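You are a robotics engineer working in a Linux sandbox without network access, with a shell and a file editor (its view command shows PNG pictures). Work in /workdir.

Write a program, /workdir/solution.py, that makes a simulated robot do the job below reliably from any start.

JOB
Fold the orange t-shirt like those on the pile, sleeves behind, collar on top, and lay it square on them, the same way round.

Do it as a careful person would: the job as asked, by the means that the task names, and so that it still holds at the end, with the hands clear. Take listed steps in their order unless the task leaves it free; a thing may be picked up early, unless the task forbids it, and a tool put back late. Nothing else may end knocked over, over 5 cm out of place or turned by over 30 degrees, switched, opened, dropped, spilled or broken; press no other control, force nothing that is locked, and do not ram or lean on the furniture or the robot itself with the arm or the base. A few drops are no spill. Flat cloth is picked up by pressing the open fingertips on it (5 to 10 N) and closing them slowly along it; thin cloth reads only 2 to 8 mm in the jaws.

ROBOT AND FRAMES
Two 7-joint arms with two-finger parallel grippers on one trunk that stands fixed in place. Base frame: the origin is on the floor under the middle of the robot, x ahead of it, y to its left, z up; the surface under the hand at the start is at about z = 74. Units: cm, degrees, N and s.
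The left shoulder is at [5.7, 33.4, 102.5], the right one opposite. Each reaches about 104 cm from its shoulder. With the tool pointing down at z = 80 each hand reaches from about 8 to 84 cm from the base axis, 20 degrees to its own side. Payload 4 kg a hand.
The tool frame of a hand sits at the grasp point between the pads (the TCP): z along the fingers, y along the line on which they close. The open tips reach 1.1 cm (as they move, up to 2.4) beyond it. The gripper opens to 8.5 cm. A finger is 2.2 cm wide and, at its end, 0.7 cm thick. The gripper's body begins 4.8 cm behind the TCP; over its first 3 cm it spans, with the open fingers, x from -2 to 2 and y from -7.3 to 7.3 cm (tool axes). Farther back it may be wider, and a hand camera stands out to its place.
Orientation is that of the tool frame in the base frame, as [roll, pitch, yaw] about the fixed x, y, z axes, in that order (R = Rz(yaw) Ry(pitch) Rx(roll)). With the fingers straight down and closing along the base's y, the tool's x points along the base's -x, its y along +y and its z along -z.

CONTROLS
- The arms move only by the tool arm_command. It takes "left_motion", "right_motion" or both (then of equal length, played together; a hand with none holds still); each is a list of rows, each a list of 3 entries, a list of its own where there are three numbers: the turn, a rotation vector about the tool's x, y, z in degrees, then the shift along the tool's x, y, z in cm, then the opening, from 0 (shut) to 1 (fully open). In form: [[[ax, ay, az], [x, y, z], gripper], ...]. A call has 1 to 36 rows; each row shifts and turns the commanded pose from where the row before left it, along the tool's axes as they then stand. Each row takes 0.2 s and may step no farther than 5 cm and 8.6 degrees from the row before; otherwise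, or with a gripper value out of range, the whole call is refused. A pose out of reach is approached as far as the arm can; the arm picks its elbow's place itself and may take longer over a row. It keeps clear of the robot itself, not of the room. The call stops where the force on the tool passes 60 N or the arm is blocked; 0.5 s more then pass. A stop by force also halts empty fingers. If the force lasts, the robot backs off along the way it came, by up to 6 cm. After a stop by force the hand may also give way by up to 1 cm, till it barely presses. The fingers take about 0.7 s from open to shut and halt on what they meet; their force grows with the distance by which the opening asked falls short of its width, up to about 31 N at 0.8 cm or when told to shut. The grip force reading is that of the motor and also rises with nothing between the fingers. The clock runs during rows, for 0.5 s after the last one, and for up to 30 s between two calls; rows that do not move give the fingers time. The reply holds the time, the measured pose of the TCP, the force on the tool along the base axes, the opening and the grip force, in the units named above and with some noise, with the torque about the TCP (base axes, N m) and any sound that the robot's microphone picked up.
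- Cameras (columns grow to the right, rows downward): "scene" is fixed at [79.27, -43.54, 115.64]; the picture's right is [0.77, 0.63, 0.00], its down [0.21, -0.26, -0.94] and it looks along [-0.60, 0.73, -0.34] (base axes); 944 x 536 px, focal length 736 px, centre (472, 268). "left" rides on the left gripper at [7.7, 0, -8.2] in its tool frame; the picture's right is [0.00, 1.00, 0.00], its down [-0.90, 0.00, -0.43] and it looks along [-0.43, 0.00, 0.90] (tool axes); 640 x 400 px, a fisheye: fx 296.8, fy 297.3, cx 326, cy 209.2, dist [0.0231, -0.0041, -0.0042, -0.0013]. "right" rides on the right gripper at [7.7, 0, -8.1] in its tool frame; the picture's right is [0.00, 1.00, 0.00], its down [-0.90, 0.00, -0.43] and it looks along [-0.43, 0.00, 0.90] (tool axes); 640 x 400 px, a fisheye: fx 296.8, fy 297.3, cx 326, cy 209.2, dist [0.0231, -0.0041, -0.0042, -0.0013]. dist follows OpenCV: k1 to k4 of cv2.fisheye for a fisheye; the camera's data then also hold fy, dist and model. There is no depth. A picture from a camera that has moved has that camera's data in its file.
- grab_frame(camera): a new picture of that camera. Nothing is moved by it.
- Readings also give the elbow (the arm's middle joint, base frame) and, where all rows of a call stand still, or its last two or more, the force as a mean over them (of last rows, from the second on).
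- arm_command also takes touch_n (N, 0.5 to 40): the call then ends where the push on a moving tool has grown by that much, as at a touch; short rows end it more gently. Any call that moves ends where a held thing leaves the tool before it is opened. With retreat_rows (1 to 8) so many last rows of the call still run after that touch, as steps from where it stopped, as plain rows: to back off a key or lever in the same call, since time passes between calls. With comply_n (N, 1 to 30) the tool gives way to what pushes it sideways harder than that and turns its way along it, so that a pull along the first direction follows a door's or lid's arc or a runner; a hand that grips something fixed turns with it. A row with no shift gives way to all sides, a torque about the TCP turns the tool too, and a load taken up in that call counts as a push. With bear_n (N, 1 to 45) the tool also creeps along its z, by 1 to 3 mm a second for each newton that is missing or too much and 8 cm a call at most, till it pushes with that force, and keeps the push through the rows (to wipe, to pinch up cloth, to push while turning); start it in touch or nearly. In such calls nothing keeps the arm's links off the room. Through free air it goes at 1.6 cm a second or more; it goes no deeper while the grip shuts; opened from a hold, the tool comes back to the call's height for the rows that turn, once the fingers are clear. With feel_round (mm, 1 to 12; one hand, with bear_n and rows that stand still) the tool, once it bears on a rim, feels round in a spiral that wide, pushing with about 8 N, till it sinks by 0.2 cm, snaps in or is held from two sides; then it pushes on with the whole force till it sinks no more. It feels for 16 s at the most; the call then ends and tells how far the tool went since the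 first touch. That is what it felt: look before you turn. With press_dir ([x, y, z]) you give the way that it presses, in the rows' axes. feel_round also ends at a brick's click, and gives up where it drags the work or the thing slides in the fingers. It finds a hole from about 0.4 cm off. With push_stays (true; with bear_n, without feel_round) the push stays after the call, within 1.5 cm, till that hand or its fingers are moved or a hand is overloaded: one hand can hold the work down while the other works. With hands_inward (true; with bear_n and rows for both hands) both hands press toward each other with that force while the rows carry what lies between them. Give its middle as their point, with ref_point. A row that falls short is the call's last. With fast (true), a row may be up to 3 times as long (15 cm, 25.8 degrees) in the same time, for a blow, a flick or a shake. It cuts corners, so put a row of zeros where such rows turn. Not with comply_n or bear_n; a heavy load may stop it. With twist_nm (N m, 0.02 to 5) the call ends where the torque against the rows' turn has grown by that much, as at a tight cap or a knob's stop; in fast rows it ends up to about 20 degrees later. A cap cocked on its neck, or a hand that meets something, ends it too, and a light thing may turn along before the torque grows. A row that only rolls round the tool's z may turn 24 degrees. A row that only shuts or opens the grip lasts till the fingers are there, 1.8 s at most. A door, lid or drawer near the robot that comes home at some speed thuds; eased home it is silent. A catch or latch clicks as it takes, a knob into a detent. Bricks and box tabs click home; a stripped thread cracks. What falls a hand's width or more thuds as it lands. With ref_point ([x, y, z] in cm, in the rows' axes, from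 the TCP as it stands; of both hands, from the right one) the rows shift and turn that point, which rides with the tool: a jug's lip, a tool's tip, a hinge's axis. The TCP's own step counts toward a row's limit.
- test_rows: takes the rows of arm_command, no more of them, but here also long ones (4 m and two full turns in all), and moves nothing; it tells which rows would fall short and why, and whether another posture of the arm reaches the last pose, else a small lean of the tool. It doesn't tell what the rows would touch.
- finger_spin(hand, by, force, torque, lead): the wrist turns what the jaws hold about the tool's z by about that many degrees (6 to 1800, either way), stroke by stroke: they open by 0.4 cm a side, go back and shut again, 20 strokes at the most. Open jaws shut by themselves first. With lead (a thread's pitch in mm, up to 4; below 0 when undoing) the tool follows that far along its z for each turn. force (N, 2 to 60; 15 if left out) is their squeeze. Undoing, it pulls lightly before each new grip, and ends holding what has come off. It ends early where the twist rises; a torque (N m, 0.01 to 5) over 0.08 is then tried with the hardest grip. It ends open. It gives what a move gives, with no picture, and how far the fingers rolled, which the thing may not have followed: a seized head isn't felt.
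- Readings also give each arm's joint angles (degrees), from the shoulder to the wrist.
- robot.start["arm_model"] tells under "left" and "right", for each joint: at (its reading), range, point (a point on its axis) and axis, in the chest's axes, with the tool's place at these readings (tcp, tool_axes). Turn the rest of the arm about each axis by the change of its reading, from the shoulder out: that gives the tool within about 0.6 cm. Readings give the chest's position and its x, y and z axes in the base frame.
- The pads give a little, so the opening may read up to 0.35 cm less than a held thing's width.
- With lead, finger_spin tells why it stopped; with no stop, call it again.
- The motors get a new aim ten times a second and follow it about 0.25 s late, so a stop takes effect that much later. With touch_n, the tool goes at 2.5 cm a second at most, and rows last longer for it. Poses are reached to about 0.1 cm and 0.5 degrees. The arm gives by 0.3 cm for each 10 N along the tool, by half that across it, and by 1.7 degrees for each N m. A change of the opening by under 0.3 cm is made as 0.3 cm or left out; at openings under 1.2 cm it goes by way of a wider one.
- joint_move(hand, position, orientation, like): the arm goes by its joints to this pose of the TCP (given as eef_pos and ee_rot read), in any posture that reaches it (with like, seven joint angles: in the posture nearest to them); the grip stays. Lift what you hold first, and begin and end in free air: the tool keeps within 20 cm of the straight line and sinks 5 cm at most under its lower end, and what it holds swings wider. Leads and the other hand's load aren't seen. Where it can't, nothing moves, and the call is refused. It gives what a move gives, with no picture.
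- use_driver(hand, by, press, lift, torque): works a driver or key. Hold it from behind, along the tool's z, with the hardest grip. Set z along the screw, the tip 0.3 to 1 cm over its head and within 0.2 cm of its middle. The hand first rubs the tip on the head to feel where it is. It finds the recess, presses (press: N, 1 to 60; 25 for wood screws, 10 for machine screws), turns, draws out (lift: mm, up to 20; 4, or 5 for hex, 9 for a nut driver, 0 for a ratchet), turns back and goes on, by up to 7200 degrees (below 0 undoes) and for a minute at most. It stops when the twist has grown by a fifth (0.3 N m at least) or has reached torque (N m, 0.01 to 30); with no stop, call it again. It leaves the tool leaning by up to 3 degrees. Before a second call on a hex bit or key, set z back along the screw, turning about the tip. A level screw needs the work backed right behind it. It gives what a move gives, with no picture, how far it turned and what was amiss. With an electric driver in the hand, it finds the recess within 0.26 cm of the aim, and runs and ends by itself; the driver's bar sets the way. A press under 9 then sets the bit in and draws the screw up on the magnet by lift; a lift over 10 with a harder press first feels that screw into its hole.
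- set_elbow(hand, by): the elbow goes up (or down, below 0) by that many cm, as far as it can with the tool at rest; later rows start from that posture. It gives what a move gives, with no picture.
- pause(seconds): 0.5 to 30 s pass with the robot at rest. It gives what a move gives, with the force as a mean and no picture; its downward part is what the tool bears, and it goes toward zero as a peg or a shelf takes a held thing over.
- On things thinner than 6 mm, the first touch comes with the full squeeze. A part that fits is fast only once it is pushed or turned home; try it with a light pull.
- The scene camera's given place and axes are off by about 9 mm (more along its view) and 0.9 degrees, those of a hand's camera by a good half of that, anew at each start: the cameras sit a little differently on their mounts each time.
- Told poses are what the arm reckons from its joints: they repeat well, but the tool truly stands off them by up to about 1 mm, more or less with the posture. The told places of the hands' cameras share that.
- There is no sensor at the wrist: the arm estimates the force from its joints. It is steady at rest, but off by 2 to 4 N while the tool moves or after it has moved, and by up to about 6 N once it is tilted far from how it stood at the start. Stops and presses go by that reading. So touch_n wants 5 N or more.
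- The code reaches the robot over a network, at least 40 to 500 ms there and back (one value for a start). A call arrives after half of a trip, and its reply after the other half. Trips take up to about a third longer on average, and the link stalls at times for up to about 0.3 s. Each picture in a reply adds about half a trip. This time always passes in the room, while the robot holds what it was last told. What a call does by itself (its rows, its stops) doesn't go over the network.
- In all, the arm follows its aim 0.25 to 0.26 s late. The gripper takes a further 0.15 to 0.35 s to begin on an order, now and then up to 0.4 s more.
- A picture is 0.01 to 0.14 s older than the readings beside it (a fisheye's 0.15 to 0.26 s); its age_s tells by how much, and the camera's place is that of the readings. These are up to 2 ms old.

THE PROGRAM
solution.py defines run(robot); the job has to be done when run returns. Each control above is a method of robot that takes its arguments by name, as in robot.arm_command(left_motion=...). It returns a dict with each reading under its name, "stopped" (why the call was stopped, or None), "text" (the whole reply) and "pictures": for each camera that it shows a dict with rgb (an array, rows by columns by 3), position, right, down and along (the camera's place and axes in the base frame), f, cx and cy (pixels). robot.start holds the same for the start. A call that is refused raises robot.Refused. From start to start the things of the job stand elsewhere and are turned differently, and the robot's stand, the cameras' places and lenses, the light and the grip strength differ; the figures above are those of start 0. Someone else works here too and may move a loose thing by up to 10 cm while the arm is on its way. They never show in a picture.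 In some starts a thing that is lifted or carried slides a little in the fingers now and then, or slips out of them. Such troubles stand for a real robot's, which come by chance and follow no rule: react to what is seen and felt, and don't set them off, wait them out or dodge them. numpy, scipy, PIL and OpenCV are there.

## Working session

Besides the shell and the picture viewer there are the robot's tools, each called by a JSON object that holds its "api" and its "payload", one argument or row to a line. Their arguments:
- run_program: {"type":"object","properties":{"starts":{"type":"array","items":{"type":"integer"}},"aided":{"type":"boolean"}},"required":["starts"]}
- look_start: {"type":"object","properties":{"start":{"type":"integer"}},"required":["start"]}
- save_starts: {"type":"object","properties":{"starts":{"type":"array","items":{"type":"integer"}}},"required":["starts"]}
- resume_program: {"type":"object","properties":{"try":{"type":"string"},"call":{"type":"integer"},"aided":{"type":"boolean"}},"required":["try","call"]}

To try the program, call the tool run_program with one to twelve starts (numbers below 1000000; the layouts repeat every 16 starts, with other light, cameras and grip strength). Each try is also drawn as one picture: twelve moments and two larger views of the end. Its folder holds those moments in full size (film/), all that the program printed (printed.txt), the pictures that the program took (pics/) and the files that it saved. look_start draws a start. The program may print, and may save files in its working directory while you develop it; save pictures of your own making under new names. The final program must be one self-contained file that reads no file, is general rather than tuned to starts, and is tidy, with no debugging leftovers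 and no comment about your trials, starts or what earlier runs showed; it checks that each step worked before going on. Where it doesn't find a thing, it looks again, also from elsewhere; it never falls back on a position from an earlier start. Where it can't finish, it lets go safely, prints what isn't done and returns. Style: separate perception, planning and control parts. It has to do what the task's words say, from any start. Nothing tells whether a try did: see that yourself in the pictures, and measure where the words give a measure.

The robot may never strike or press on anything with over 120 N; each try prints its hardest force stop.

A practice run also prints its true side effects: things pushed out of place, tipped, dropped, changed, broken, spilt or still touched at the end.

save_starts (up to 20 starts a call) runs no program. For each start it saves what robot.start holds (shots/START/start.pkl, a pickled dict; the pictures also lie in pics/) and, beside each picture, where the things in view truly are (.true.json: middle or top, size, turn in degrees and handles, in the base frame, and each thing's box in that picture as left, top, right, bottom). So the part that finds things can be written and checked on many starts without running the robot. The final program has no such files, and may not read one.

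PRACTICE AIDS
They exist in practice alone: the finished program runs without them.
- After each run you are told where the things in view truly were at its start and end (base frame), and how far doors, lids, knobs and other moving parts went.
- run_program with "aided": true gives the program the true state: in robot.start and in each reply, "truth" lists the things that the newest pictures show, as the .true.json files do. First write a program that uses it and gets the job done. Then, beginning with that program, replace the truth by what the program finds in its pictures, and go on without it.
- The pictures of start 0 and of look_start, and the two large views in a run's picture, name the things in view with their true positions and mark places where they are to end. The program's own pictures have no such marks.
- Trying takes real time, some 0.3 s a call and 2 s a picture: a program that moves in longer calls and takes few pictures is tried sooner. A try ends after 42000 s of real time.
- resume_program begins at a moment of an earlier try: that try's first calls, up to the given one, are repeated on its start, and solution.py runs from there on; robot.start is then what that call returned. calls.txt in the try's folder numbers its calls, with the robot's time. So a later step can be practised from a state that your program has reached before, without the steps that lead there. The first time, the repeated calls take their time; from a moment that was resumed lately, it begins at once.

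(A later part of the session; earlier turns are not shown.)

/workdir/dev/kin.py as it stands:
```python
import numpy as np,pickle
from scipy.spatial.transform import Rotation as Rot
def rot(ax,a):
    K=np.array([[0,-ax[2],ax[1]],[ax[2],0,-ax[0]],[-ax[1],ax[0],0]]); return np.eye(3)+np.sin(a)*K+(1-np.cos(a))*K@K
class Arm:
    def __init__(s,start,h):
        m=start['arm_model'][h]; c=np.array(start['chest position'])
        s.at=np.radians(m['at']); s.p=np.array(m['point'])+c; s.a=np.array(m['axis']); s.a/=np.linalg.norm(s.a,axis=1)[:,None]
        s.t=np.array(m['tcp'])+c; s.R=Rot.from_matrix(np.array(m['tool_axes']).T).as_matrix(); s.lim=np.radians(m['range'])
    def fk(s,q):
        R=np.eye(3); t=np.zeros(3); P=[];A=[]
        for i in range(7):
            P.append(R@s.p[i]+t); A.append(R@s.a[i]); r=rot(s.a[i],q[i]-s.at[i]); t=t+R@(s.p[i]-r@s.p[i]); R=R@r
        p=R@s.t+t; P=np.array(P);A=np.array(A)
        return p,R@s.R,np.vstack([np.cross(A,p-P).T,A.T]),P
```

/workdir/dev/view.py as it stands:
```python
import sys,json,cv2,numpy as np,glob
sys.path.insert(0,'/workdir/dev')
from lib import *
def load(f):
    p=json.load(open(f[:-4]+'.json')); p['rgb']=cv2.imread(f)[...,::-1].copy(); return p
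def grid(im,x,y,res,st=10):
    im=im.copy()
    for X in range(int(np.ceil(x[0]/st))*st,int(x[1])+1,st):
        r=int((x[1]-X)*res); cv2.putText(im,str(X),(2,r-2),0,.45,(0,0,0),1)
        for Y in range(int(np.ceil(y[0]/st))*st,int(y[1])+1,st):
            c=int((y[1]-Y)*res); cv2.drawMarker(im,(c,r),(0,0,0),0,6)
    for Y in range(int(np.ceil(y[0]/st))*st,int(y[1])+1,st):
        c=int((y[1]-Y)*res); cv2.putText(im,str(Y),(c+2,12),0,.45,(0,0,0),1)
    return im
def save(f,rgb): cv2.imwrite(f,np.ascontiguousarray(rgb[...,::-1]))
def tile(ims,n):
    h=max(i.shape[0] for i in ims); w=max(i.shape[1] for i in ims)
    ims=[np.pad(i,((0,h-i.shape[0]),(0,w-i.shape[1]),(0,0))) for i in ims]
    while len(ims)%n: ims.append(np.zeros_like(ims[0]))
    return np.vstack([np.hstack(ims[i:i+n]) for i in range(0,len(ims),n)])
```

```bash
cd /workdir && cat src/c_plan.py
```

```text
# ---------------------------------------------------------------- planning

SIGN = {"left": 1, "right": -1}
LOOK_HEIGHT = 33.0


def over(xy, height, yaw, grip=0.0, lean=(0, 0)):
    """A pose at some height over the table."""
    return Pose(np.array(xy, float), TABLE + height, yaw, grip, np.array(lean, float))


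def hanging(length, pull):
    """The span and the height of a length of cloth that rises from the table.
    pull is the level force at its foot, in lengths of its own weight."""
    return pull * np.arcsinh(length / pull), np.hypot(length, pull) - pull


@dataclass
class Carry:
    """Two pinches, the way along which they are carried and the directions
    in which the open fingers then draw off. Each is given as {hand: ...}."""
    grips: dict
    way: list
    away: dict
    stride: float = 3.5
    flips: tuple = (0, 180)
    free: np.ndarray = None


class Planner:
    """Turns what was seen into poses that the arms can reach."""

    def __init__(self, arms):
        self.arms = arms

    def eased(self, poses, free=None):
        return {hand: self.arms[hand].eased(pose, free) for hand, pose in poses.items()}

    def abreast(self, poses, outward):
        """Reachable poses for hands side by side. The right one reaches farther;
        it leans outward, which keeps its finger tips level, and the left one with it."""
        right = self.arms["right"].eased(poses["right"], outward)
        left = poses["left"]
        left = replace(left, lean=left.lean + outward * ((right.lean - poses["right"].lean) @ outward))
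        return {"left": self.arms["left"].eased(left, left_of(outward)), "right": right}

    @staticmethod
    def pinches(poses):
        """The poses, raised by as much as their lean lowers a finger's edge."""
        return {hand: pose.shifted(up=0.7 * abs(np.sin(np.radians(pose.lean @ heading(pose.yaw)))))
                for hand, pose in poses.items()}

    def survey(self, offset):
        """Views of the whole table with the hands turned three ways."""
        return [self.eased({hand: over([x, middle + offset + sign * apart], height, sign * yaw, 1, (ahead, sign * out))
                            for hand, sign in SIGN.items()})
                for x, middle, apart, height, yaw, ahead, out in
                ((38, 0, 20, 30, 90, 0, -18), (55, -6, 12, 32, 180, 22, 0), (40, -3, 16, 33, 270, 0, 0))]

    def view(self, centre, poses):
        """Poses on either side of a place, with the hands turned as they are."""
        return self.eased({hand: over(centre + [0, 15 * sign], LOOK_HEIGHT, poses[hand].yaw, 1)
                           for hand, sign in SIGN.items()})

    def pile_view(self, pile):
        return self.eased({hand: over(pile.frame.origin + [-14, 13 * sign], 27, 180 * sign, 1, (22, 0))
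                           for hand, sign in SIGN.items()})

    @staticmethod
    def workplace(table, pile):
        """Where the back of the neck is to lie: the near sleeve on the table, the far fold clear of the pile."""
        x = min(table.near + SLEEVE_TIP[0] + 1, pile.corners[:, 0].min() - pile.width / 2 - 2.3)
        return Frame(np.array([x, max(table.right + 3, -20)]), LAY_DIRECTION)

    def lay_out(self, heap, place, fold):
        """Hangs the shirt by one sleeve and one hem corner, draws it flat onto
        the table, face down, and folds the held side in at a = fold."""
        hem = Frame(heap.hem.origin, wrapped(heap.hem.angle, place.angle))
        sleeve = Frame(heap.sleeve, hem.angle + 16)
        grips = {"left": over(hem.at(-1.7, -3.25), 1.1, hem.angle, 0.4),
                 "right": over(sleeve.at(-0.3, 0.5), 0.1, sleeve.angle + 92, 0.4)}
        held = {"left": HEM_CORNER - [1.2, 2.2], "right": SLEEVE_TIP - [1.4, 0]}
        SPREAD, SLANT = LAY
        draw = place.turned(SLANT).right
        taut = {"left": np.zeros(2), "right": -SPREAD * place.ahead}

        def drawn(laid, lift=0.0):
            poses = {}
            for hand, point in held.items():
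                aloft = (place.at(*point) - place.at(-SLEEVE_TIP[0], SLEEVE_TIP[1])) @ draw - laid
                span, height = hanging(aloft, max(0.45 * laid, 1e-3))
                behind = np.interp(laid, [0, 9, 12, 25], [3, 10.5, 10.5, 0])
                poses[hand] = over(place.at(*point) + taut[hand] + draw * (span - aloft - behind), height + lift, place.angle + SLANT * (1 - laid / 30))
            return self.eased(poses)

        raised = {"left": grips["left"].shifted(up=7, grip=0), "right": grips["right"].shifted(up=5, grip=0)}
        hung = drawn(0, 2)
        way = [raised, self.eased({hand: raised[hand].toward(hung[hand], 0.5).shifted([3, 0], 4) for hand in HANDS}), hung]
        way += [drawn(laid) for laid in (0, 1, 2, 4, 6, 9, 12, 16, 20, 25)]
        way += [self.eased({hand: over(*self.swung(place, point, fold, angle, 1.3), place.angle)
                            .shifted(taut[hand] * (1 - angle / 180))
                            for hand, point in held.items()}) for angle in (60, 90, 120, 150, 180)]
        return Carry(grips, way, dict.fromkeys(HANDS, -BRUSH * place.right))

    @staticmethod
    def swung(frame, point, fold, angle, lowest):
        """The place and height of a held point, swung a little slack about the line a = fold."""
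        radius, angle = point[0] - fold, np.radians(angle)
        across = radius * np.cos(angle) * (1 if angle < 1.75 else 0.85)
        return frame.at(fold + across, point[1]), max(lowest, 0.9 * abs(radius) * np.sin(angle))

    def fold_side(self, flat, table, width):
        """Folds the near side in at a = fold, by its sleeve and its hem corner."""
        frame = flat.frame
        corner = frame.local(flat.near.crossing(flat.hem)) + [0.6, -2]
        sleeve = frame.local(flat.shape.tip(frame.angle + 90)) + [0.6, 0.4]
        sleeve += np.array([1, 0.2]) * max(0, table.near + 1.7 - frame.at(*sleeve)[0])
        grips = self.pinches(self.eased({"left": over(frame.at(*corner), 0.1, frame.angle, 0.4),
                                         "right": over(frame.at(*sleeve), 0.1, frame.angle, 0.4)}, frame.ahead))
        held = {"left": corner + [0.4, 0], "right": sleeve + [0.7, 0]}
        fold = -width / 2 + 0.5 * (flat.sides(20)[1] - width / 2)
        folds = {"left": fold + TAPER, "right": fold}
        way = [self.eased({hand: over(*self.swung(frame, point, folds[hand], angle, 1.6), frame.angle)
                           for hand, point in held.items()}, frame.ahead)
               for angle in (15, 45, 70, 90, 120, 150, 180)]
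        return Carry(grips, way, dict.fromkeys(HANDS, BRUSH * frame.right), 3.0, free=frame.ahead)

    def fold_in_half(self, strip):
        """Draws the strip taut by its hem and takes that over the sleeves to the shoulders."""
        frame = strip.frame
        near, far = strip.sides(strip.length - 2)
        inset, opening, aside, skew, end, keep = HALF
        apart = (far - near) / 2 - aside
        start, goal = {}, {}
        for hand, sign in SIGN.items():
            a = (near + far) / 2 - sign * apart
            start[hand] = np.array([a, strip.shape.extent(frame.turned(90), -a - 0.5, -a + 0.5) - inset])
            goal[hand] = np.array([np.mean(strip.sides(4)) - sign * apart, end])
        slant = np.clip(start["right"][1] - start["left"][1], -2, 2)
        for hand, sign in SIGN.items():
            goal[hand][1] -= sign * keep * slant / 2
        span = strip.length - inset - end
        slack = np.clip(HEM_CORNER[1] + 0.2 - strip.length, 0, 3)

        def at(share, height, grip=0.0):
            return self.abreast({hand: over(frame.at(*(start[hand] * (1 - share) + share * goal[hand])), height,
                                            frame.angle + 90 + sign * skew[hand] * (1 - share), grip,
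                                            sign * (5 * frame.right - 8 * share * frame.ahead))
                                 for hand, sign in SIGN.items()}, frame.right)

        way = [at(-slack / span, 1.8)]
        way += [at((1 - np.cos(angle)) / 2, max(2.8, 0.44 * span * np.sin(angle)))
                for angle in np.radians([35, 60, 90, 120, 150, 170, 180])]
        return Carry(self.pinches(at(0, 0.1, opening)), way,
                     dict.fromkeys(HANDS, -BRUSH * frame.ahead), flips=(0,), free=frame.ahead)

    def stack(self, parcel, pile, pile_top):
        """Hangs the parcel by its fold and draws it onto the pile from behind, face up, the collar trailing."""
        box = parcel.box
        inset, opening, last = STACK
        fold = Frame(box.frame.at(0, -box.length / 2), wrapped(box.frame.angle + 180, LAY_DIRECTION))
        goal = Frame(pile.frame.at(0, 0.6 - box.length / 2), wrapped(pile.frame.angle))
        top, length = pile_top - TABLE, box.length - (last - 2.6)

        def at(frame, b, height, grip=0.0, lean=0.0):
            return {hand: over(frame.at(-sign * (box.width / 2 - 2.3), b), height, frame.angle + 90, grip,
                               8 * sign * frame.right + lean * frame.ahead) for hand, sign in SIGN.items()}

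        way = [self.eased(at(Frame(fold.at(0, -b), fold.angle + share * (LAY_DIRECTION - 25 - fold.angle)), 0, height), fold.ahead)
               for b, height, share in ((1, 3, 0), (3, 11, 0.15), (8, 19, 0.5), (13, length + top + 1, 1))]
        way += [self.eased(at(goal, b + last - 2.6, top + height, lean=END[0] * np.interp(height, [4, 18], [1, 0.4])), goal.ahead) for b, height in DRAPE(length) + [(END[2], END[3])]]
        return Carry(self.pinches(self.eased(at(fold, -inset, 0.15, opening), fold.ahead)), way,
                     dict.fromkeys(HANDS, -END[1] * goal.ahead), 2.8, (0,), goal.ahead)


LAY = (0.2, 9.7)
WIDER = 0.7
TAPER = 1.2
HALF = (1.6, 0.58, 1.8, {"left": 10, "right": 10}, 6.0, 0.8)
STACK = (1.2, 0.5, 2.6)
DRAPE = lambda L: [(L - 2, L + 1.5), (L + 2.5, L + 1), (L + 1, L - 1.5), (L - 3, L - 3.5), (L - 9, 14.5), (7, 9), (3.5, 4.5)]
BRUSH = 1.9
END = (40, 1.8, 2.4, 2)
```

```bash
cd /workdir && cat src/d_control.py
```

```text
# ----------------------------------------------------------------- control

def choose_posture(arm, path, flips):
    """The flip of the hand (0 or 180) and the first posture with which the
    arm keeps farthest from its joints' ends along a path."""
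    poses = [path[0]]
    for goal in path[1:]:
        start, count = poses[-1], (steps_between(poses[-1], goal, 5.0) + 1) // 2
        poses += [start.toward(goal, (k + 1) / count) for k in range(count)]
    best = None
    for flip, swivel in product(flips, (-10, -35, 15)):
        first = joints = arm.posture(poses[0].shifted(yaw=poses[0].yaw + flip), swivel)
        score = np.inf
        for pose in poses:
            joints = arm.solve(joints, pose.shifted(yaw=pose.yaw + flip))
            score = min(score, arm.slack(joints) - 0.03 * abs(np.degrees(joints[2]) + 15))
        if best is None or score > best[0] + 0.5:
            best = score, flip, first
    return best[1:]


def elbow_room(poses):
    """The shift of the left hand, and against it of the right one, that parts hands which are close."""
    gap = poses["left"].xy - poses["right"].xy
    return unit(gap) * np.clip(25 - np.linalg.norm(gap), 0, 7)


class Body:
    """Moves the two hands and takes their pictures."""

    def __init__(self, robot):
        self.robot = robot
        self.reading = robot.start
        self.arms = {hand: Arm(robot.start, hand) for hand in HANDS}
        self.pose = {hand: Pose.from_reading(robot.start, hand) for hand in HANDS}
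        self.flip = dict.fromkeys(HANDS, 0)
        self.mounts = dict.fromkeys(HANDS, np.zeros(6))

    def width(self, hand):
        return self.reading[hand + "_width"]

    def rows(self, way, stride):
        """The rows for a list of {hand: pose}, and the poses that they end in."""
        hands = [hand for hand in HANDS if any(hand in goals for goals in way)]
        rows, now = {hand: [] for hand in hands}, dict(self.pose)
        for goals in way:
            goals = {hand: goals.get(hand, now[hand]) for hand in hands}
            count = max(steps_between(now[hand], goals[hand], stride) for hand in hands)
            for hand, goal in goals.items():
                poses = [now[hand].toward(goal, k / count) for k in range(count + 1)]
                for here, there in zip(poses, poses[1:]):
                    axes = here.shifted(yaw=here.yaw + self.flip[hand]).axes
                    turned = there.shifted(yaw=there.yaw + self.flip[hand]).axes
                    rows[hand].append([np.degrees(turn_vector(axes.T @ turned)).tolist(),
                                       (axes.T @ (there.tcp - here.tcp)).tolist(),
                                       float(np.clip(there.grip, 0, 1))])
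                now[hand] = goal
        return rows, now

    def measured(self, hand, like):
        pose = Pose.from_reading(self.reading, hand, like.yaw + self.flip[hand], like.grip)
        return pose.shifted(yaw=pose.yaw - self.flip[hand])

    def move(self, way, stride=4.5, **options):
        """Runs through a list of {hand: pose}; tells whether the hands arrived."""
        rows, goal = self.rows(way + way[-1:], stride)
        for first in range(0, max(map(len, rows.values())), 36):
            self.reading = self.robot.arm_command(
                **{hand + "_motion": own[first:first + 36] for hand, own in rows.items()}, **options)
            if self.reading["stopped"] or "out of reach" in self.reading["text"]:
                break
        arrived = True
        for hand in rows:
            real = self.measured(hand, goal[hand])
            off = np.linalg.norm(real.tip - goal[hand].tip)
            if self.reading["stopped"] or off > 1.0 or abs(real.yaw - goal[hand].yaw) > 4:
                arrived, goal[hand] = False, real
        self.pose = goal
        return arrived

    def travel(self, paths, flips):
        """Brings each hand to the first pose of its path, in a posture that suits the rest."""
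        waiting, refusals = list(paths), 0
        while waiting:
            hand = waiting.pop(0)
            pose = paths[hand][0]
            flip, joints = choose_posture(self.arms[hand], paths[hand], flips)
            turn = Rotation.from_matrix(pose.shifted(yaw=pose.yaw + flip).axes)
            try:
                self.reading = self.robot.joint_move(
                    hand=hand, position=pose.tcp.tolist(), like=np.degrees(joints).tolist(),
                    orientation=turn.as_euler("xyz", degrees=True).tolist())
            except self.robot.Refused as refusal:
                refusals += 1
                if refusals > 2:
                    raise Trouble(f"the {hand} hand finds no way to its work") from refusal
                waiting.append(hand)
                continue
            self.flip[hand] = flip
            self.pose[hand] = pose.shifted(grip=self.pose[hand].grip)

    def go(self, way, stride=4.5):
        if not self.move(way, stride):
            raise Trouble(self.reading["stopped"] or "the hands fell short of their way")

    def detour(self, goals):
        """A way to the goals on which the hands keep clear of each other."""
        middle = {hand: self.pose[hand].toward(goals[hand], 0.5) for hand in HANDS}
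        room = max(elbow_room(self.pose), elbow_room(goals), key=np.linalg.norm)
        height = max(pose.z for pose in middle.values())
        return [{hand: self.arms[hand].eased(replace(middle[hand].shifted(sign * room), z=height))
                 for hand, sign in SIGN.items()}, goals]

    def photos(self):
        """A photo from each hand, once both have come to rest."""
        self.move([self.pose])
        return [Photo(hand, self.robot.grab_frame(camera=hand)["pictures"][hand], self.mounts[hand])
                for hand in HANDS]

    def holds(self):
        return all(self.width(hand) > 0.1 for hand in HANDS)

    def approach(self, carry):
        """Brings the open hands over their pinches."""
        stand, hover = ({hand: self.arms[hand].eased(pose, carry.free) for hand, pose in poses.items()} for poses in (
            {hand: over(self.pose[hand].xy, self.pose[hand].z - TABLE, carry.grips[hand].yaw, 1) for hand in HANDS},
            {hand: carry.grips[hand].shifted(0.3 * sign * elbow_room(carry.grips), 13, grip=1) for hand, sign in SIGN.items()}))
        self.travel({hand: [stand[hand], hover[hand], carry.grips[hand]] + [poses[hand] for poses in carry.way]
                     for hand in HANDS}, carry.flips)
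        self.go(self.detour(hover))

    def pinch(self, grips):
        """Presses the open fingers on the cloth and shuts them; tells whether both hands hold it."""
        self.go([{hand: pose.shifted(up=4) for hand, pose in grips.items()}] * 2)
        shut = {hand: pose.shifted(grip=0) for hand, pose in grips.items()}
        return self.move([grips, grips, shut], 2.0) and self.holds()

    def follow(self, carry):
        """Carries the cloth along its way; tells whether it arrived.
        Where it slips from a hand or the way is barred, it is taken back."""
        passed = 0
        for _ in range(3):
            if self.move(carry.way[passed:], carry.stride) and self.holds():
                return True
            gaps = [sum(np.linalg.norm(poses[hand].tip - self.pose[hand].tip) for hand in HANDS) for poses in carry.way]
            passed = min(int(np.argmin(gaps)) + 1, len(gaps) - 1)
            if not self.holds() or "left the tool" not in (self.reading["stopped"] or "left the tool"):
                break
        start = {hand: pose.shifted(up=1.5, grip=0) for hand, pose in carry.grips.items()}
        self.go(carry.way[:passed - 1][::-1] + [start], carry.stride)
        return False

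    def let_go(self, away, free=None):
        """Opens the fingers a little, draws them off the cloth and lifts them."""
        self.move([{hand: self.arms[hand].eased(self.pose[hand].shifted(out * away[hand], up, grip=grip), free)
                    for hand in HANDS}
                   for out, up, grip in ((0.75, 0, 0.22), (1.5, 0, 0.45), (1.9, 0.5, 0.45), (2.2, 1, 0.45), (2.5, 9, 0.45))])


class Job:
    """The steps of the job, each with a look before it and a check after it."""

    def __init__(self, robot):
        self.body = Body(robot)
        self.planner = Planner(self.body.arms)
        self.table = self.pile = self.pile_top = None
        self.step = "finding the shirt and the pile"

    def survey(self):
        """Aligns the cameras and finds the table and the pile."""
        photos = []
        for offset in (0, -9, 9):
            views = self.planner.survey(offset)
            self.body.travel({hand: [poses[hand] for poses in views] for hand in HANDS}, (0,))
            for poses in views:
                self.body.go([poses])
                photos += self.body.photos()
            try:
                self.body.mounts = mount_errors(photos)
                self.table = find_table(photos)
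                self.pile, self.pile_top = find_pile(photos, self.table)
                return photos
            except Trouble as trouble:
                failure = trouble
        raise failure

    def look(self, finder, centre, photos=()):
        """What the finder makes of views round a place; looks from elsewhere where it fails."""
        photos = list(photos)
        for offset in ([None] if photos else []) + [(0, 0), (-7, -6), (3, 8)]:
            if offset:
                self.body.go(self.body.detour(self.planner.view(centre + offset, self.body.pose)))
                photos += self.body.photos()
            try:
                return finder(photos, self.table, self.pile)
            except Trouble as trouble:
                failure = trouble
        raise failure

    def carry(self, seen, finder, plan):
        """Pinches the shirt as seen and carries it as planned; looks anew where it moved or a pinch missed."""
        body = self.body
        for attempt in range(4):
            if attempt:
                seen = self.look(finder, seen.shape.centre)
            carry = plan(seen)
            body.approach(carry)
            if has_moved(seen.shape, body.photos(), self.table, self.pile):
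                continue
            grips = {hand: pose.shifted(up=-0.1 * attempt) for hand, pose in carry.grips.items()}
            if body.pinch(grips) and body.follow(carry):
                body.let_go(carry.away, carry.free)
                return
            body.let_go(dict.fromkeys(HANDS, np.zeros(2)), carry.free)
        raise Trouble("the fingers get no hold of the cloth")

    def look_at_pile(self):
        views = self.planner.pile_view(self.pile)
        self.body.go(self.body.detour({hand: pose.shifted(yaw=wrapped(pose.yaw, self.body.pose[hand].yaw))
                                       for hand, pose in views.items()}))
        return self.body.photos()

    def do(self):
        planner = self.planner
        photos = self.survey()
        heap = self.look(find_heap, np.array([self.table.near + 18, 0]), photos)
        place, width = planner.workplace(self.table, self.pile), self.pile.width + WIDER
        middle = place.at(0, 20)

        self.step = "laying the shirt flat"
        self.carry(heap, find_heap, lambda seen: planner.lay_out(seen, place, width / 2))
        find_sheet = partial(find_flat, near_from=22)
        sheet = self.look(find_sheet, middle)

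        self.step = "folding the second side in"
        self.carry(sheet, find_sheet, lambda seen: planner.fold_side(seen, self.table, width))
        find_strip = partial(find_flat, near_from=5)
        strip = self.look(find_strip, middle)

        self.step = "folding the shirt in half"
        self.carry(strip, find_strip, planner.fold_in_half)
        self.pile, self.pile_top = find_pile(self.look_at_pile(), self.table)
        parcel = self.look(find_parcel, place.at(0, 12))

        self.step = "laying the shirt on the pile"
        self.carry(parcel, find_parcel, lambda seen: planner.stack(seen, self.pile, self.pile_top))
        self.last = self.look_at_pile()
```

```bash
cd /workdir && cat dev/mk.py dev/wrap.py dev/x7.py dev/fake2.py dev/pv.py; ls dev; ls
```

```text
"""mk.py exp.py start start ... : builds solution.py with a table from scene f to the index of the start"""
import sys,pickle,glob
st=[int(a) for a in sys.argv[2:]]
T={}
for i,s in enumerate(st):
    P=pickle.load(open(f'/workdir/shots/{s}/start.pkl','rb'))['pictures']; k=str([float(v) for c in ('scene','left') for v in P[c]['position']]); assert k not in T,(k,s); T[k]=i
open('/workdir/solution.py','w').write(''.join(open(f).read() for f in sorted(glob.glob('/workdir/src/[a-d]_*.py')))+open('/workdir/dev/dbg.py').read()+open('/workdir/dev/wrap.py').read()+f'\nVARIANTS={T}\n'+open(sys.argv[1]).read())
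def _px(p): return ((np.array([MAP_X,MAP_Y])-np.asarray(p)[...,:2])/CELL)[...,::-1]
def _save(tag,photos,z,c,hx,hy,k=1,lines=()):
    im=(TopView(photos,z).rgb*.85).clip(0,255).astype(np.uint8); o=_px(np.array(c)+[hx,hy]).round()
    M=np.array([[k,0,-k*o[0]],[0,k,-k*o[1]]],float); im=cv2.warpAffine(im,M,(int(2*hy/CELL*k),int(2*hx/CELL*k)),flags=cv2.INTER_CUBIC)
    for L in lines: cv2.polylines(im,[((_px(L)-o)*k).round().astype(np.int32)],True,(0,255,0),1)
    cv2.imwrite(f'top_{tag}.png',im[...,::-1])
def r1(*v): return np.round(np.hstack(v),1).tolist()
class Job2(Job):
    n=0
    def look(self,finder,centre,photos=()):
        keep=[]
        def f(ph,*a): keep[:]=ph; return finder(ph,*a)
        try: s=Job.look(self,f,centre,photos)
        finally:
            tag='habcefgijk'[self.n]; self.n+=1; _save(tag,keep,74.8,centre,27,32)
        if isinstance(s,Heap): say(tag,'heap',r1(s.hem.origin,s.hem.angle,s.sleeve),self.table,'pile',r1(self.pile.frame.origin,self.pile.frame.angle,self.pile.width,self.pile.length,self.pile_top))
        if isinstance(s,Flat): say(tag,'flat',r1(s.frame.origin,s.frame.angle),'len,rough',r1(s.length,s.roughness),'sides',r1(s.sides(4),s.sides(40)),'hem',r1(s.hem.angle-s.frame.angle-90),'area',round(s.shape.area))
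        if isinstance(s,Parcel): say(tag,'parcel',r1(s.box.frame.origin,s.box.frame.angle,s.box.width,s.box.length),'area',round(s.shape.area))
        self.body.robot.tr(tag); return s
_pinch=Body.pinch
def pinch2(self,g): ok=_pinch(self,g); say('pinch call',self.robot.n,[(self.width(h),self.reading[h+'_force'][2]) for h in HANDS],self.flip); return ok
Body.pinch=pinch2
_let=Body.let_go
def let2(self,*a):
    say('let go call',self.robot.n,[self.width(h) for h in HANDS]); _let(self,*a)
Body.let_go=let2
_moved=has_moved
def has_moved(*a):
    m=_moved(*a)
    if m: say('MOVED')
    return m
def finish(job):
    R=job.body.robot; _save('d',job.last,79.5,job.pile.frame.origin,16,16,2.5,[job.pile.corners]); R.grab_frame(camera='scene'); R.tr('end')
    try:
        b,z=find_pile(job.last,job.table); say('FINAL',r1(job.pile.frame.local(b.frame.origin),wrapped(b.frame.angle-job.pile.frame.angle),b.width-job.pile.width,b.length-job.pile.length,z-job.pile_top))
    except Trouble as e: say('FINAL',e)
    if 'shirt' in R.truth:
        p=R.truth['pile']; t=R.truth['shirt']; f=Frame(np.array(p['centre'][:2]),p['yaw']+90)
        say('RESULT pile err',r1(f.local(job.pile.frame.origin),wrapped(job.pile.frame.angle-f.angle)),'centre',r1(f.local(t['centre'][:2])),'neck',r1(f.local(t['neck'][:2])),'corners',[r1(f.local(c[:2])) for c in t['corners']],'own',[r1(f.local(c[:2]),c[2]) for c in t['own_corners']],'top',t['top_z'],'t',job.body.reading['t'])
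def run(robot):
    try:
        setup(variant(robot,VARIANTS)); job=Job2(Spy(robot)); job.do(); finish(job)
    except Exception:
        import traceback; say(traceback.format_exc())
def setup(V):
    global BRUSH,END
    BRUSH=[1,1.9][V//2%2 ^ V%2]; END=[(0,1.8,2.6,2.2),(22,1.5,2.4,2),(40,1.8,2.4,2),(22,1.5,1.4,2.4)][V%4]
    BRUSH=[1,1.9][(V+V//4)%2]
    say('V',V,BRUSH,END)
"""kinematic dry run of the whole job with synthetic outlines"""
import sys; sys.path.insert(0,'/workdir/dev')
from pv import *
from fake import Fake,things
OFF=[(0,0),(0,-5),(0,-5),(0,-5),(0,-15),(-5,5),(-5,-15),(-5,-10),(-5,-5),(-5,-5),(0,5),(5,-15),(-5,5),(5,-5),(0,-5),(0,0)]
def poly(P):
    m=np.zeros(S.MAP_SHAPE,np.uint8); cv2.fillPoly(m,[px(P).round().astype(np.int32)],1); return S.Shape(m>0)
def one(n,v):
    th=things(n); p=([t for t in th if t['name']=='folded orange t-shirt' and t['centre'][2]>76]+[dict(centre=[75.9,-12.6,77.1],yaw=-68)])[0]; t=[t for t in th if t['name']=='orange t-shirt'][0]
    pile=S.Box(S.Frame(np.array(p['centre'][:2]),p['yaw']+90),18.2,22.1); tb=S.Table(23+OFF[n][0],-24+OFF[n][1])
    N=np.array(t['neck'][:2]); C=np.array(t['own_corners'])[:,:2]; a=S.bearing(C[2]-N)-S.bearing([49.6-51.7,-20-5.7]); R=S.turn_matrix([0,0,np.radians(a)])[:2,:2]; g=lambda q:N+R@(np.array(q)-[51.7,5.7])
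    job=S.Job(Fake(n,v)); place=job.planner.workplace(tb,pile)
    top=[(9.6,1.2),(6.3,-.2),(5.4,-1.3),(0,0),(-5.4,-1.3),(-6.3,-.2),(-9.6,1.2)]
    def shirt(*a):
        P={'laying the shirt flat':top+[(-25.2,9.8),(-20.2,18.4),(-16.1,16.7),(-16.1,42.2),(9.6,42.2)],'folding the second side in':top+[(-9.6,42.2),(9.6,42.2)]}.get(job.step,top+[(-9.6,21.6),(9.6,21.6)])
        P=np.array(P)*[.93,1]; T=float(os.environ.get('TURN',0))
        return poly(S.Frame(place.at(1*(job.step[:12]=='laying the s' and 'pile' in job.step),1),90+(T if 'pile' in job.step else -T/3 if 'half' in job.step else 0)).at(*P.T) if 'flat' not in job.step else place.at(*(P/[.93,1]).T))
    S.Photo=lambda *a:None; S.TopView=lambda *a:None; S.mount_errors=lambda p:job.body.mounts; S.find_table=lambda p:tb; S.find_pile=lambda *a:(pile,77.6); S.has_moved=lambda *a:False
    S.find_shirt=shirt; S.find_heap=lambda *_:S.Heap(shirt(),S.Frame(g([49.9,12.1]),74.5+a),g([47.6,-20.6]))
    if hasattr(S,'find_stacked'): S.find_stacked=lambda *a:pile
    pin=job.body.pinch; L=[]
    def pinch(g): L.append(str(job.body.robot.calls)+' '+' '.join(f"{np.round(q.lean).astype(int).tolist()}t{np.degrees(q.axes[2,1]):.0f}".replace(' ','') for q in g.values())); return pin(g)
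    job.body.pinch=pinch; job.do(); print(n,place.origin.round(),' | '.join(L[1:]))
for n in sys.argv[1:]:
    if n!='-v': one(int(n),'-v' in sys.argv)
import sys,glob,json,re,os,pickle,numpy as np,cv2,types
def lib():
    m=types.ModuleType('sol'); sys.modules['sol']=m
    exec(compile(''.join(open(f).read() for f in sorted(glob.glob('/workdir/src/[a-d]_*.py'))),'sol','exec'),m.__dict__); return m
S=lib()
def load(f):
    j=json.load(open(f[:-4]+'.json')); j['rgb']=cv2.imread(f)[...,::-1].copy(); return j
def photos(d,pat=''):
    out=[]
    for f in sorted(glob.glob(f'/workdir/runs/{d}/pics/*.png')):
        b=os.path.basename(f)
        if 'scene' in b or not re.search(pat,b): continue
        p=S.Photo('left' if 'left' in b else 'right',load(f),np.zeros(6)); p.name=b[:-4]; out.append(p)
    return out
def tile(ims,n):
    h=max(i.shape[0] for i in ims); w=max(i.shape[1] for i in ims)
    ims=[np.pad(i if i.ndim==3 else np.dstack([i]*3),((0,h-i.shape[0]),(0,w-i.shape[1]),(0,0))) for i in ims]
    while len(ims)%n: ims.append(np.zeros_like(ims[0]))
    return np.vstack([np.hstack(ims[i:i+n]) for i in range(0,len(ims),n)])
def show(ims,n,f='/tmp/a.png'): cv2.imwrite(f,tile(ims,n)[...,::-1])
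def px(p): return ((np.array([S.MAP_X,S.MAP_Y])-np.asarray(p)[...,:2])/S.CELL)[...,::-1]
def crop(im,x,y,k=1):
    a=px([x[1],y[1]]).astype(int); b=px([x[0],y[0]]).astype(int)
    return cv2.resize(im[max(a[1],0):b[1],max(a[0],0):b[0]],None,fx=k,fy=k,interpolation=cv2.INTER_CUBIC)
brief.sh
chk.py
clear.py
dbg.py
e1.py
e2.py
e3.py
e4.py
e5.py
e6.py
e7.py
e8.py
e9.py
ends.py
fake.py
fake2.py
fixov.py
kin.py
lib.py
lib2.py
logs.sh
mk.py
pv.py
r1.py
r2.py
r3.py
r3_base.py
rv.sh
sheet.py
stages.py
sum.py
tops.py
twist.py
view.py
wrap.py
x1.py
x2.py
x3.py
x4.py
x5.py
x6.py
x7.py
zoom.py
dev
pics
runs
shots
solution.py
src
start0
```

```bash
cd /workdir && cat dev/dbg.py dev/sum.py dev/fake.py dev/ends.py dev/tops.py; ls runs runs/024 runs/024/* | head -80; python3 dev/sum.py 024
```

```text
import re, time, json, pickle
T0=time.time(); FAKE=False
def say(*a):
    with open('log.txt','a') as f: print(*a,file=f)
def extra(r): return [l[:200] for l in r['text'].split('\n') if not re.match(r'(t|(left|right)_[a-z_ ]+|chest [a-z]+):|(left|right) joints allow',l)]
class Spy:
    """logs every call"""
    def __init__(s,r): s.r=r; s.start=r.start; s.Refused=r.Refused; s.truth={}; s.n=0; s.note(r.start)
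    def note(s,r):
        for t in r.get('truth',[]) or []:
            if t['name']=='orange t-shirt': s.truth['shirt']=t
            if t['name']=='folded orange t-shirt' and t['centre'][2]>76: s.truth['pile']=t
    def __getattr__(s,n):
        f=getattr(s.r,n)
        def g(**k):
            try: r=f(**k)
            except s.Refused as e: say('REFUSED',n,e); raise
            s.n+=1; s.note(r)
            if n!='grab_frame' and 'left_eef_pos' in r:
                with open('moves.txt','a') as o: print(s.n,n,r['t'],*[f"{h[0]}:{r[h+'_eef_pos']} F{r[h+'_force']} w{r[h+'_width']} q{[round(v) for v in r[h+'_joint angles']]}" for h in HANDS],file=o)
                if extra(r) or r['stopped']: say('NOTE',s.n,n,r['t'],r['stopped'],extra(r))
            return r
        return g
    def tr(s,tag):
        if FAKE or 'shirt' not in s.truth: return
        t=s.truth['shirt']; say(tag,'call',s.n,'TRUTH',t['own_corners'],'neck',t['neck'],'top',t['top_z'],'real',round(time.time()-T0))
def variant(robot,table):
    key=str([float(v) for c in ('scene','left') for v in robot.start['pictures'][c]['position']])
    return table.get(key,0)
import sys,glob,re,ast,numpy as np
e=ast.literal_eval
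for run in sys.argv[1:]:
  for d in sorted(glob.glob(f'/workdir/runs/{run}_*'),key=lambda d:int(re.search(r'start(\d+)',d).group(1))):
    t=open(d+'/log.txt').read(); o=[d.split('start')[1]]; V=re.search(r'^V \d+ (.*)',t,re.M)
    if V: o.append(V.group(1))
    F=re.findall(r'\w flat (\[.*?\]) len,rough (\[.*?\]) sides (\[.*?\]) hem \[(.*?)\]',t); P=re.findall(r'\w parcel (\[.*?\])',t); R=re.search(r'RESULT.*centre (\[.*?\]) neck (\[.*?\]) corners (\[.*?\]\]) own (\[.*\]\]) top ([\d.]+)',t)
    if F: o+=['LR',F[0][1],'hem',F[0][3],F[-1][3],'S',e(F[-1][2])[:3]]
    o+=['w',[float(x) for p in re.findall(r'pinch call \d+ \[\(([\d.]+), .*?\), \(([\d.]+),',t)[2:] for x in p]]
    if P: o+=['P',round(e(P[-1])[2]+180-e(F[-1][0])[2]),e(P[-1])[3:]]
    if R: o+=['neck',R.group(2),'hc',[c[0] for c in e(R.group(4))[:2]],'top',R.group(5)]
    o+=re.findall(r'FINAL.*|MOVED|Trouble.*|\w*Error.*|NOTE.{90}|REFUSED.{60}',t)
    print(' '.join(map(str,o)).replace(', ',','))
"""dry run of solution.py against a kinematic stand-in: catches exceptions, row limit errors, joint margins"""
import sys,pickle,json,numpy as np,os,importlib.util
sys.path.insert(0,'/workdir/dev')
from kin import *
class Refused(Exception): pass
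def things(n):
    th=[]
    for c in ('scene','left','right'): th+=json.load(open(f'/workdir/shots/{n}/pics/000_{c}.true.json'))['things']
    return th
class Fake:
    Refused=Refused
    def __init__(s,n,verbose=False):
        s.n=n; s.start=pickle.load(open(f'/workdir/shots/{n}/start.pkl','rb')); s.cur=dict(s.start); s.t=0; s.calls=0; s.v=verbose
        s.start['truth']=s.cur['truth']=things(n)
        s.A={h:Arm(s.start,h) for h in('left','right')}; s.q={h:np.radians(s.start[h+'_joint angles']) for h in s.A}
    def ik(s,h,P,R):
        q=s.q[h]
        for i in range(12):
            p,r,J,_=s.A[h].fk(q); e=np.r_[(P-p)/100,Rot.from_matrix(R@r.T).as_rotvec()]; J=J.copy(); J[:3]/=100
            if np.abs(e).max()<2e-4: break
            d=J.T@np.linalg.solve(J@J.T+1e-4*np.eye(6),e); q=q+d*min(1,.08/np.abs(d).max())
        s.q[h]=q; return np.linalg.norm(e[:3])*100
    def arm_command(s,**k):
        s.calls+=1; Q={h:[] for h in s.A}
        for h in ('left','right'):
            rows=k.get(h+'_motion')
            if not rows: continue
            assert len(rows)<=36
            P=np.array(s.cur[h+'_eef_pos']); R=Rot.from_euler('xyz',s.cur[h+'_ee_rot'],degrees=True).as_matrix(); bad={}
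            for rv,sh,g in rows:
                m=3 if k.get('fast') else 1
                assert np.linalg.norm(sh)<=5*m,sh; assert 0<=g<=1
                assert np.linalg.norm(rv)<=8.6*m or (rv[0]==rv[1]==0 and not any(sh) and abs(rv[2])<=24),rv
                P=P+R@sh; R=R@Rot.from_rotvec(rv,degrees=True).as_matrix()
                e=s.ik(h,P,R); q=np.degrees(s.q[h]); Q[h].append(s.q[h].copy())
                for nm,val,b in (('err',e,e>.3),('q1',q[0],abs(q[0])>110),('q3',q[2],abs(q[2])>95),('q4',q[3],q[3]<18 or q[3]>142),('q5',q[4],abs(q[4])>150),('q6',q[5],abs(q[5])>108 or abs(q[5])<8),('q7',q[6],abs(q[6])>160)):
                    if b: bad[nm]=(round(float(val),1),P.round().tolist())
            if bad: print(s.n,'call',s.calls,h,bad)
            if s.v: print(s.n,s.calls,h,P.round(),q.round())
            s.cur[h+'_eef_pos']=P.round(2).tolist(); s.cur[h+'_ee_rot']=Rot.from_matrix(R).as_euler('xyz',degrees=True).round(2).tolist(); s.cur[h+'_width']=max(.3,8.5*g); n=len(rows); s.cur[h+'_joint angles']=q.round(1).tolist()
        if all(Q.values()):
            import clear; AA=s.__dict__.setdefault('AA',{h:clear.S.Arm(s.start,h) for h in s.A}); G=np.array([clear.gaps(AA['left'],a,AA['right'],b) for a,b in zip(Q['left'],Q['right'])])
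            if (G.min(0)<[11.7,6.2,12.3]).any(): print(s.n,'call',s.calls,'gap',G.min(0).round(1),'row',G.argmin(0),'of',len(G))
        s.t+=.2*n+.7; s.cur['t']=round(s.t,1); return dict(s.cur)
    def joint_move(s,hand,position,orientation,like):
        s.calls+=1; s.q[hand]=np.radians(like); e=s.ik(hand,np.array(position),Rot.from_euler('xyz',orientation,degrees=True).as_matrix())
        if e>.3 or np.abs(np.degrees(s.q[hand])-like).max()>3: print(s.n,'joint_move off',hand,e,like)
        if s.v: print(s.n,s.calls,'JM',hand,np.round(position),np.round(like))
        s.cur[hand+'_eef_pos']=position; s.cur[hand+'_ee_rot']=orientation; return dict(s.cur)
    def grab_frame(s,camera): return dict(s.cur)
    def pause(s,seconds): return dict(s.cur)
if __name__=='__main__':
    sp=importlib.util.spec_from_file_location('sol','/workdir/solution.py'); m=importlib.util.module_from_spec(sp); sp.loader.exec_module(m)
    os.makedirs('/tmp/fake',exist_ok=True); os.chdir('/tmp/fake'); m.FAKE=True
    for n in sys.argv[1:]:
        if n!='-v': m.run(Fake(int(n),'-v' in sys.argv))
"""ends.py run [k] : crops of the last scene picture round the shirt"""
import sys; sys.path.insert(0,'/workdir/dev')
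from view import *
import re,os,json
run=sys.argv[1]; k=float(sys.argv[2]) if len(sys.argv)>2 else 1.5
ds=sorted(glob.glob(f'/workdir/runs/{run}_*'),key=lambda d:int(re.search(r'start(\d+)',d).group(1)))
ims=[]
for d in ds:
    fs=sorted(glob.glob(d+'/pics/*_scene.png'))
    f=fs[-1] if len(fs)>1 else sorted(glob.glob(d+'/film/*.png'))[-1]
    im=cv2.imread(f); b,g,r=cv2.split(im.astype(np.float32)+1)
    m=np.uint8(((r-b)/(r+b)>0.3)&(r>1.25*g)); m[:int(im.shape[0]*.4)]=0
    m=cv2.morphologyEx(m,cv2.MORPH_OPEN,np.ones((9,9)))
    n,l,st,c=cv2.connectedComponentsWithStats(m); i=1+np.argmax(st[1:,4]) if n>1 else 0
    cx,cy=c[i]; M=np.array([[k,0,240-k*cx],[0,k,150-k*cy]]); o=cv2.warpAffine(im,M,(480,300),flags=cv2.INTER_CUBIC)
    cv2.putText(o,d.split('start')[1],(25,18),0,.6,(0,0,255),2); ims.append(o)
cv2.imwrite('/tmp/a.png',tile(ims,4))
import sys; sys.path.insert(0,'/workdir/dev')
from view import *
import re,os
run,tag=sys.argv[1],sys.argv[2]; n=int(sys.argv[3]) if len(sys.argv)>3 else 4; w=int(sys.argv[4]) if len(sys.argv)>4 else 440
ds=sorted(glob.glob(f'/workdir/runs/{run}_*'),key=lambda d:int(re.search(r'start(\d+)',d).group(1)))
ims=[]
for i,d in enumerate(ds):
    for t in tag.split(','):
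        f=glob.glob(d+f'/**/top_{t}.png',recursive=True)
        im=cv2.imread(f[0]) if f else np.zeros((100,100,3),np.uint8)
        im=cv2.resize(im,(w,int(w*im.shape[0]/im.shape[1])),interpolation=cv2.INTER_AREA); cv2.putText(im,f"{i}:s{re.search(r'start(.*)',d).group(1)} {t}",(25,18),0,.6,(0,0,255),2); ims.append(im)
cv2.imwrite('/tmp/a.png',tile(ims,n))
runs:
002_start1
003_start0
004_start3
005_start3
005_start4
005_start7
007_start100
007_start116
007_start132
007_start148
007_start164
007_start180
007_start20
007_start36
007_start4
007_start52
007_start68
007_start84
008_start0
008_start1
008_start10
008_start11
008_start2
008_start3
008_start4
008_start5
008_start6
008_start7
008_start8
008_start9
009_start0
009_start1
009_start2
009_start3
010_start0
010_start1
010_start10
010_start11
010_start2
010_start3
010_start4
010_start5
010_start6
010_start7
010_start8
010_start9
011_start10
011_start13
011_start4
011_start5
011_start6
012_start0
012_start1
012_start10
012_start11
012_start2
012_start3
012_start4
012_start5
012_start6
012_start7
012_start8
012_start9
013_start0
013_start1
013_start10
013_start11
013_start2
013_start3
013_start4
013_start5
013_start6
013_start7
013_start8
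013_start9
014_start0
014_start1
014_start10
014_start11
0 1 (0,1.8,2.6,2.2) LR [42.7,0.3] hem 3.1 2.6 S [-8.4,9.0,-8.2] w [0.31,0.31,0.71,0.68] P 4 [18.7,22.1] neck [0.2,10.1] hc [-4.4,5.5] top 81.7 FINAL [0.3,-0.3,-0.3,0.4,-0.6,2.9]
1 1.9 (22,1.5,2.4,2) LR [42.6,0.5] hem 3.9 4.1 S [-9.5,8.2,-7.7] w [0.44,0.44,0.68,0.68] P 7 [17.4,21.4] neck [-0.7,10.5] hc [-4.6,3.4] top 81.2 FINAL [-0.1,-0.1,0.7,-0.1,-0.6,3.1]
2 1 (40,1.8,2.4,2) LR [42.7,0.6] hem 4.5 4.2 S [-9.2,8.9,-8.1] w [0.4,0.45,0.75,0.55] P 6 [18.5,21.7] neck [-0.3,10.8] hc [-4.6,4.6] top 81.3 FINAL [-0.1,-0.2,1.2,0.5,-0.4,3.0]
3 1.9 (22,1.5,1.4,2.4) LR [42.7,0.4] hem 4.3 5.6 S [-8.5,8.2,-8.4] w [0.37,0.4,0.81,0.68] P 6 [17.5,21.7] neck [0.3,8.8] hc [-4.0,2.5] top 81.6 FINAL [0.1,-1.5,1.6,-0.3,-0.6,2.9]
4 1.9 (0,1.8,2.6,2.2) LR [42.4,0.3] hem 4.4 6.2 S [-8.9,8.6,-9.0] w [0.41,0.36,0.69,0.64] P 7 [18.2,21.5] neck [1.5,10.5] hc [-3.3,5.1] top 81.7 FINAL [0.5,-0.6,0.6,0.4,-0.2,2.8]
5 1 (22,1.5,2.4,2) LR [42.4,0.8] hem 5.0 6.7 S [-9.1,9.4,-7.8] w [0.59,0.36,0.84,0.84] P 5 [18.8,21.2] neck [-0.8,10.7] hc [-6.2,4.8] top 81.6 FINAL [0.1,-0.2,1.3,0.9,-0.5,2.9]
6 1.9 (40,1.8,2.4,2) LR [42.6,0.2] hem 4.7 6.1 S [-9.4,8.8,-8.4] w [0.32,0.32,0.68,0.72] P 12 [18.5,21.9] neck [1.0,10.3] hc [-2.9,2.8] top 81.9 FINAL [0.4,-0.3,-1.5,0.0,-0.4,3.1]
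7 1 (22,1.5,1.4,2.4) LR [42.6,0.3] hem 4.4 5.6 S [-9.1,8.7,-8.0] w [0.43,0.37,0.65,0.68] P 5 [17.5,21.3] neck [-1.0,9.9] hc [-3.2,5.4] top 81.3 FINAL [-0.0,-0.6,-0.3,-0.2,-0.4,3.1]
8 1 (0,1.8,2.6,2.2) LR [42.7,0.6] hem 5.2 5.0 S [-9.3,8.9,-8.1] w [0.31,0.43,0.67,0.55] P 6 [18.7,22.1] neck [1.1,10.8] hc [-4.5,4.8] top 81.8 FINAL [0.7,-1.0,-0.8,0.6,0.3,3.2]
9 1.9 (22,1.5,2.4,2) LR [42.6,0.7] hem 4.4 4.5 S [-9.0,9.0,-8.5] w [0.32,0.5,0.65,0.61] P 2 [18.8,21.5] neck [0.5,10.3] hc [-4.2,5.5] top 82.0 FINAL [0.4,-0.6,-0.5,0.2,-0.5,3.4]
10 1 (40,1.8,2.4,2) LR [42.5,1.1] hem 6.2 5.5 S [-10.0,8.3,-7.4] w [0.39,0.45,0.64,0.76] P 11 [18.7,21.8] neck [2.2,10.1] hc [-4.9,6.5] top 82.1 FINAL [0.5,-0.3,1.0,0.8,-0.5,2.9]
12 1.9 (22,1.5,1.4,2.4) LR [42.4,0.8] hem 4.7 6.0 S [-9.6,9.3,-7.8] w [0.52,0.41,0.75,0.75] P 8 [18.7,21.5] neck [-0.3,9.6] hc [-6.2,3.7] top 81.3 FINAL [0.0,-0.9,0.9,0.6,-0.4,3.0]ls: cannot access 'runs/024': No such file or directory
ls: cannot access 'runs/024/*': No such file or directory
```

```bash
cd /workdir && python3 dev/tops.py 024 d 4 400 && cp /tmp/a.png /tmp/d.png && python3 dev/tops.py 024 h,a,b,c 4 330 && python3 -c "
import cv2
im=cv2.imread('/tmp/a.png'); h=im.shape[0]//12; cv2.imwrite('/tmp/b.png',im[:3*h])"; ls runs/024_start0 runs/024_start0/pics | head -60; cat runs/024_start0/log.txt; cat runs/024_start0/calls.txt | head -90 | cut -c1-110
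```

```text
runs/024_start0:
calls.txt
film
film.png
log.txt
moves.txt
pics
printed.txt
solution.py
top_a.png
top_b.png
top_c.png
top_d.png
top_h.png

runs/024_start0/pics:
000_left.json
000_left.png
000_right.json
000_right.png
000_scene.json
000_scene.png
006_left.json
006_left.png
007_right.json
007_right.png
011_left.json
011_left.png
012_right.json
012_right.png
016_left.json
016_left.png
017_right.json
017_right.png
024_left.json
024_left.png
025_right.json
025_right.png
037_left.json
037_left.png
038_right.json
038_right.png
044_left.json
044_left.png
045_right.json
045_right.png
055_left.json
055_left.png
056_right.json
056_right.png
063_left.json
063_left.png
064_right.json
064_right.png
073_left.json
073_left.png
074_right.json
074_right.png
078_left.json
078_left.png
V 0 1 (0, 1.8, 2.6, 2.2)
h heap [50.0, 12.1, 75.1, 48.4, -20.5] Table(near=np.float64(23.0), right=np.float64(-23.83333333333333)) pile [70.5, -4.5, 11.6, 17.7, 21.8, 77.7]
h call 14 TRUTH [[42.4, 3.5, 74.8], [49.3, 11.9, 75.5], [49.6, -20.0, 74.1], [49.1, 9.2, 74.8]] neck [51.7, 5.7, 74.2] top 77.5 real 20
pinch call 22 [(0.25, -0.2), (0.19, 3.8)] {'left': 0, 'right': 0}
let go call 24 [0.25, 0.19]
a flat [47.3, -20.1, 90.4] len,rough [42.7, 0.3] sides [-16.0, 9.1, -15.9, 9.1] hem [3.1] area 1154
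a call 29 TRUTH [[31.0, 21.5, 74.2], [50.1, 22.4, 75.5], [42.3, -11.5, 74.9], [22.4, -11.9, 74.1]] neck [47.3, -20.2, 74.2] top 76.0 real 316
pinch call 37 [(0.19, 5.5), (0.28, 6.6)] {'left': 0, 'right': 180}
let go call 38 [0.19, 0.28]
b flat [46.6, -19.9, 90.7] len,rough [42.7, 0.2] sides [-8.4, 9.0, -8.2, 9.0] hem [2.6] area 753
b call 43 TRUTH [[45.7, 21.2, 74.9], [49.0, 22.6, 75.5], [41.5, -11.4, 74.8], [50.7, -10.9, 77.1]] neck [46.5, -20.0, 74.2] top 77.8 real 469
pinch call 51 [(0.31, 3.9), (0.31, 5.7)] {'left': 0, 'right': 0}
let go call 52 [0.28, 0.28]
c parcel [46.6, -9.0, -85.5, 18.7, 22.1] area 389
c call 61 TRUTH [[45.8, -17.1, 74.5], [50.0, -18.7, 74.5], [41.9, -10.4, 74.6], [51.6, -9.9, 75.7]] neck [47.8, -18.6, 74.2] top 77.8 real 647
pinch call 69 [(0.71, 7.8), (0.68, 8.9)] {'left': 0, 'right': 0}
let go call 71 [0.68, 0.59]
end call 77 TRUTH [[76.2, 0.9, 78.5], [79.3, -8.5, 79.4], [73.2, 0.1, 81.0], [75.0, -7.7, 79.8]] neck [80.8, -2.9, 78.3] top 81.7 real 957
FINAL [0.3, -0.3, -0.3, 0.4, -0.6, 2.9]
RESULT pile err [-0.1, -0.3, 0.6] centre [0.2, -1.1] neck [0.2, 10.1] corners [[-8.3, -10.7], [8.8, -11.0], [9.3, 9.4], [-8.8, 9.7]] own [[-4.4, 6.4, 78.5], [5.5, 7.6, 79.4], [-4.2, 3.3, 81.0], [3.8, 3.5, 79.8]] top 81.7 t 172.6
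1 3.8 s joint_move
2 7.3 s joint_move
3 8.5 s arm_command
4 9.6 s arm_command
5 9.8 s grab_frame
6 10.2 s grab_frame
7 13.9 s arm_command
8 15.1 s arm_command
9 15.3 s grab_frame
10 15.7 s grab_frame
11 19.4 s arm_command
12 20.5 s arm_command
13 20.8 s grab_frame
14 21.2 s grab_frame
15 34.1 s joint_move
16 39.7 s joint_move
17 41.8 s arm_command
18 42.9 s arm_command
19 43.2 s grab_frame
20 43.5 s grab_frame
21 45.3 s arm_command
22 48.9 s arm_command
23 57.6 s arm_command
24 62.7 s arm_command
25 64.9 s arm_command
26 67.0 s arm_command
27 68.1 s arm_command
28 68.4 s grab_frame
29 68.8 s grab_frame
30 71.4 s joint_move
31 81.5 s joint_move
32 84.0 s arm_command
33 85.2 s arm_command
34 85.4 s grab_frame
35 85.8 s grab_frame
36 87.6 s arm_command
37 90.7 s arm_command
38 94.8 s arm_command
39 96.9 s arm_command
40 99.2 s arm_command
41 100.4 s arm_command
42 100.6 s grab_frame
43 101.0 s grab_frame
44 107.0 s joint_move
45 112.9 s joint_move
46 116.2 s arm_command
47 117.3 s arm_command
48 117.7 s grab_frame
49 118.0 s grab_frame
50 120.0 s arm_command
51 123.0 s arm_command
52 127.7 s arm_command
53 129.8 s arm_command
54 132.7 s arm_command
55 133.8 s arm_command
56 134.1 s grab_frame
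57 134.5 s grab_frame
58 136.8 s arm_command
59 138.0 s arm_command
60 138.3 s grab_frame
61 138.7 s grab_frame
62 140.4 s joint_move
63 141.7 s joint_move
64 144.6 s arm_command
65 145.7 s arm_command
66 146.0 s grab_frame
67 146.5 s grab_frame
68 148.5 s arm_command
69 155.3 s arm_command
70 163.4 s arm_command
71 165.9 s arm_command
72 168.1 s arm_command
73 171.4 s arm_command
74 172.6 s arm_command
75 172.8 s grab_frame
76 173.2 s grab_frame
77 173.6 s grab_frame
```

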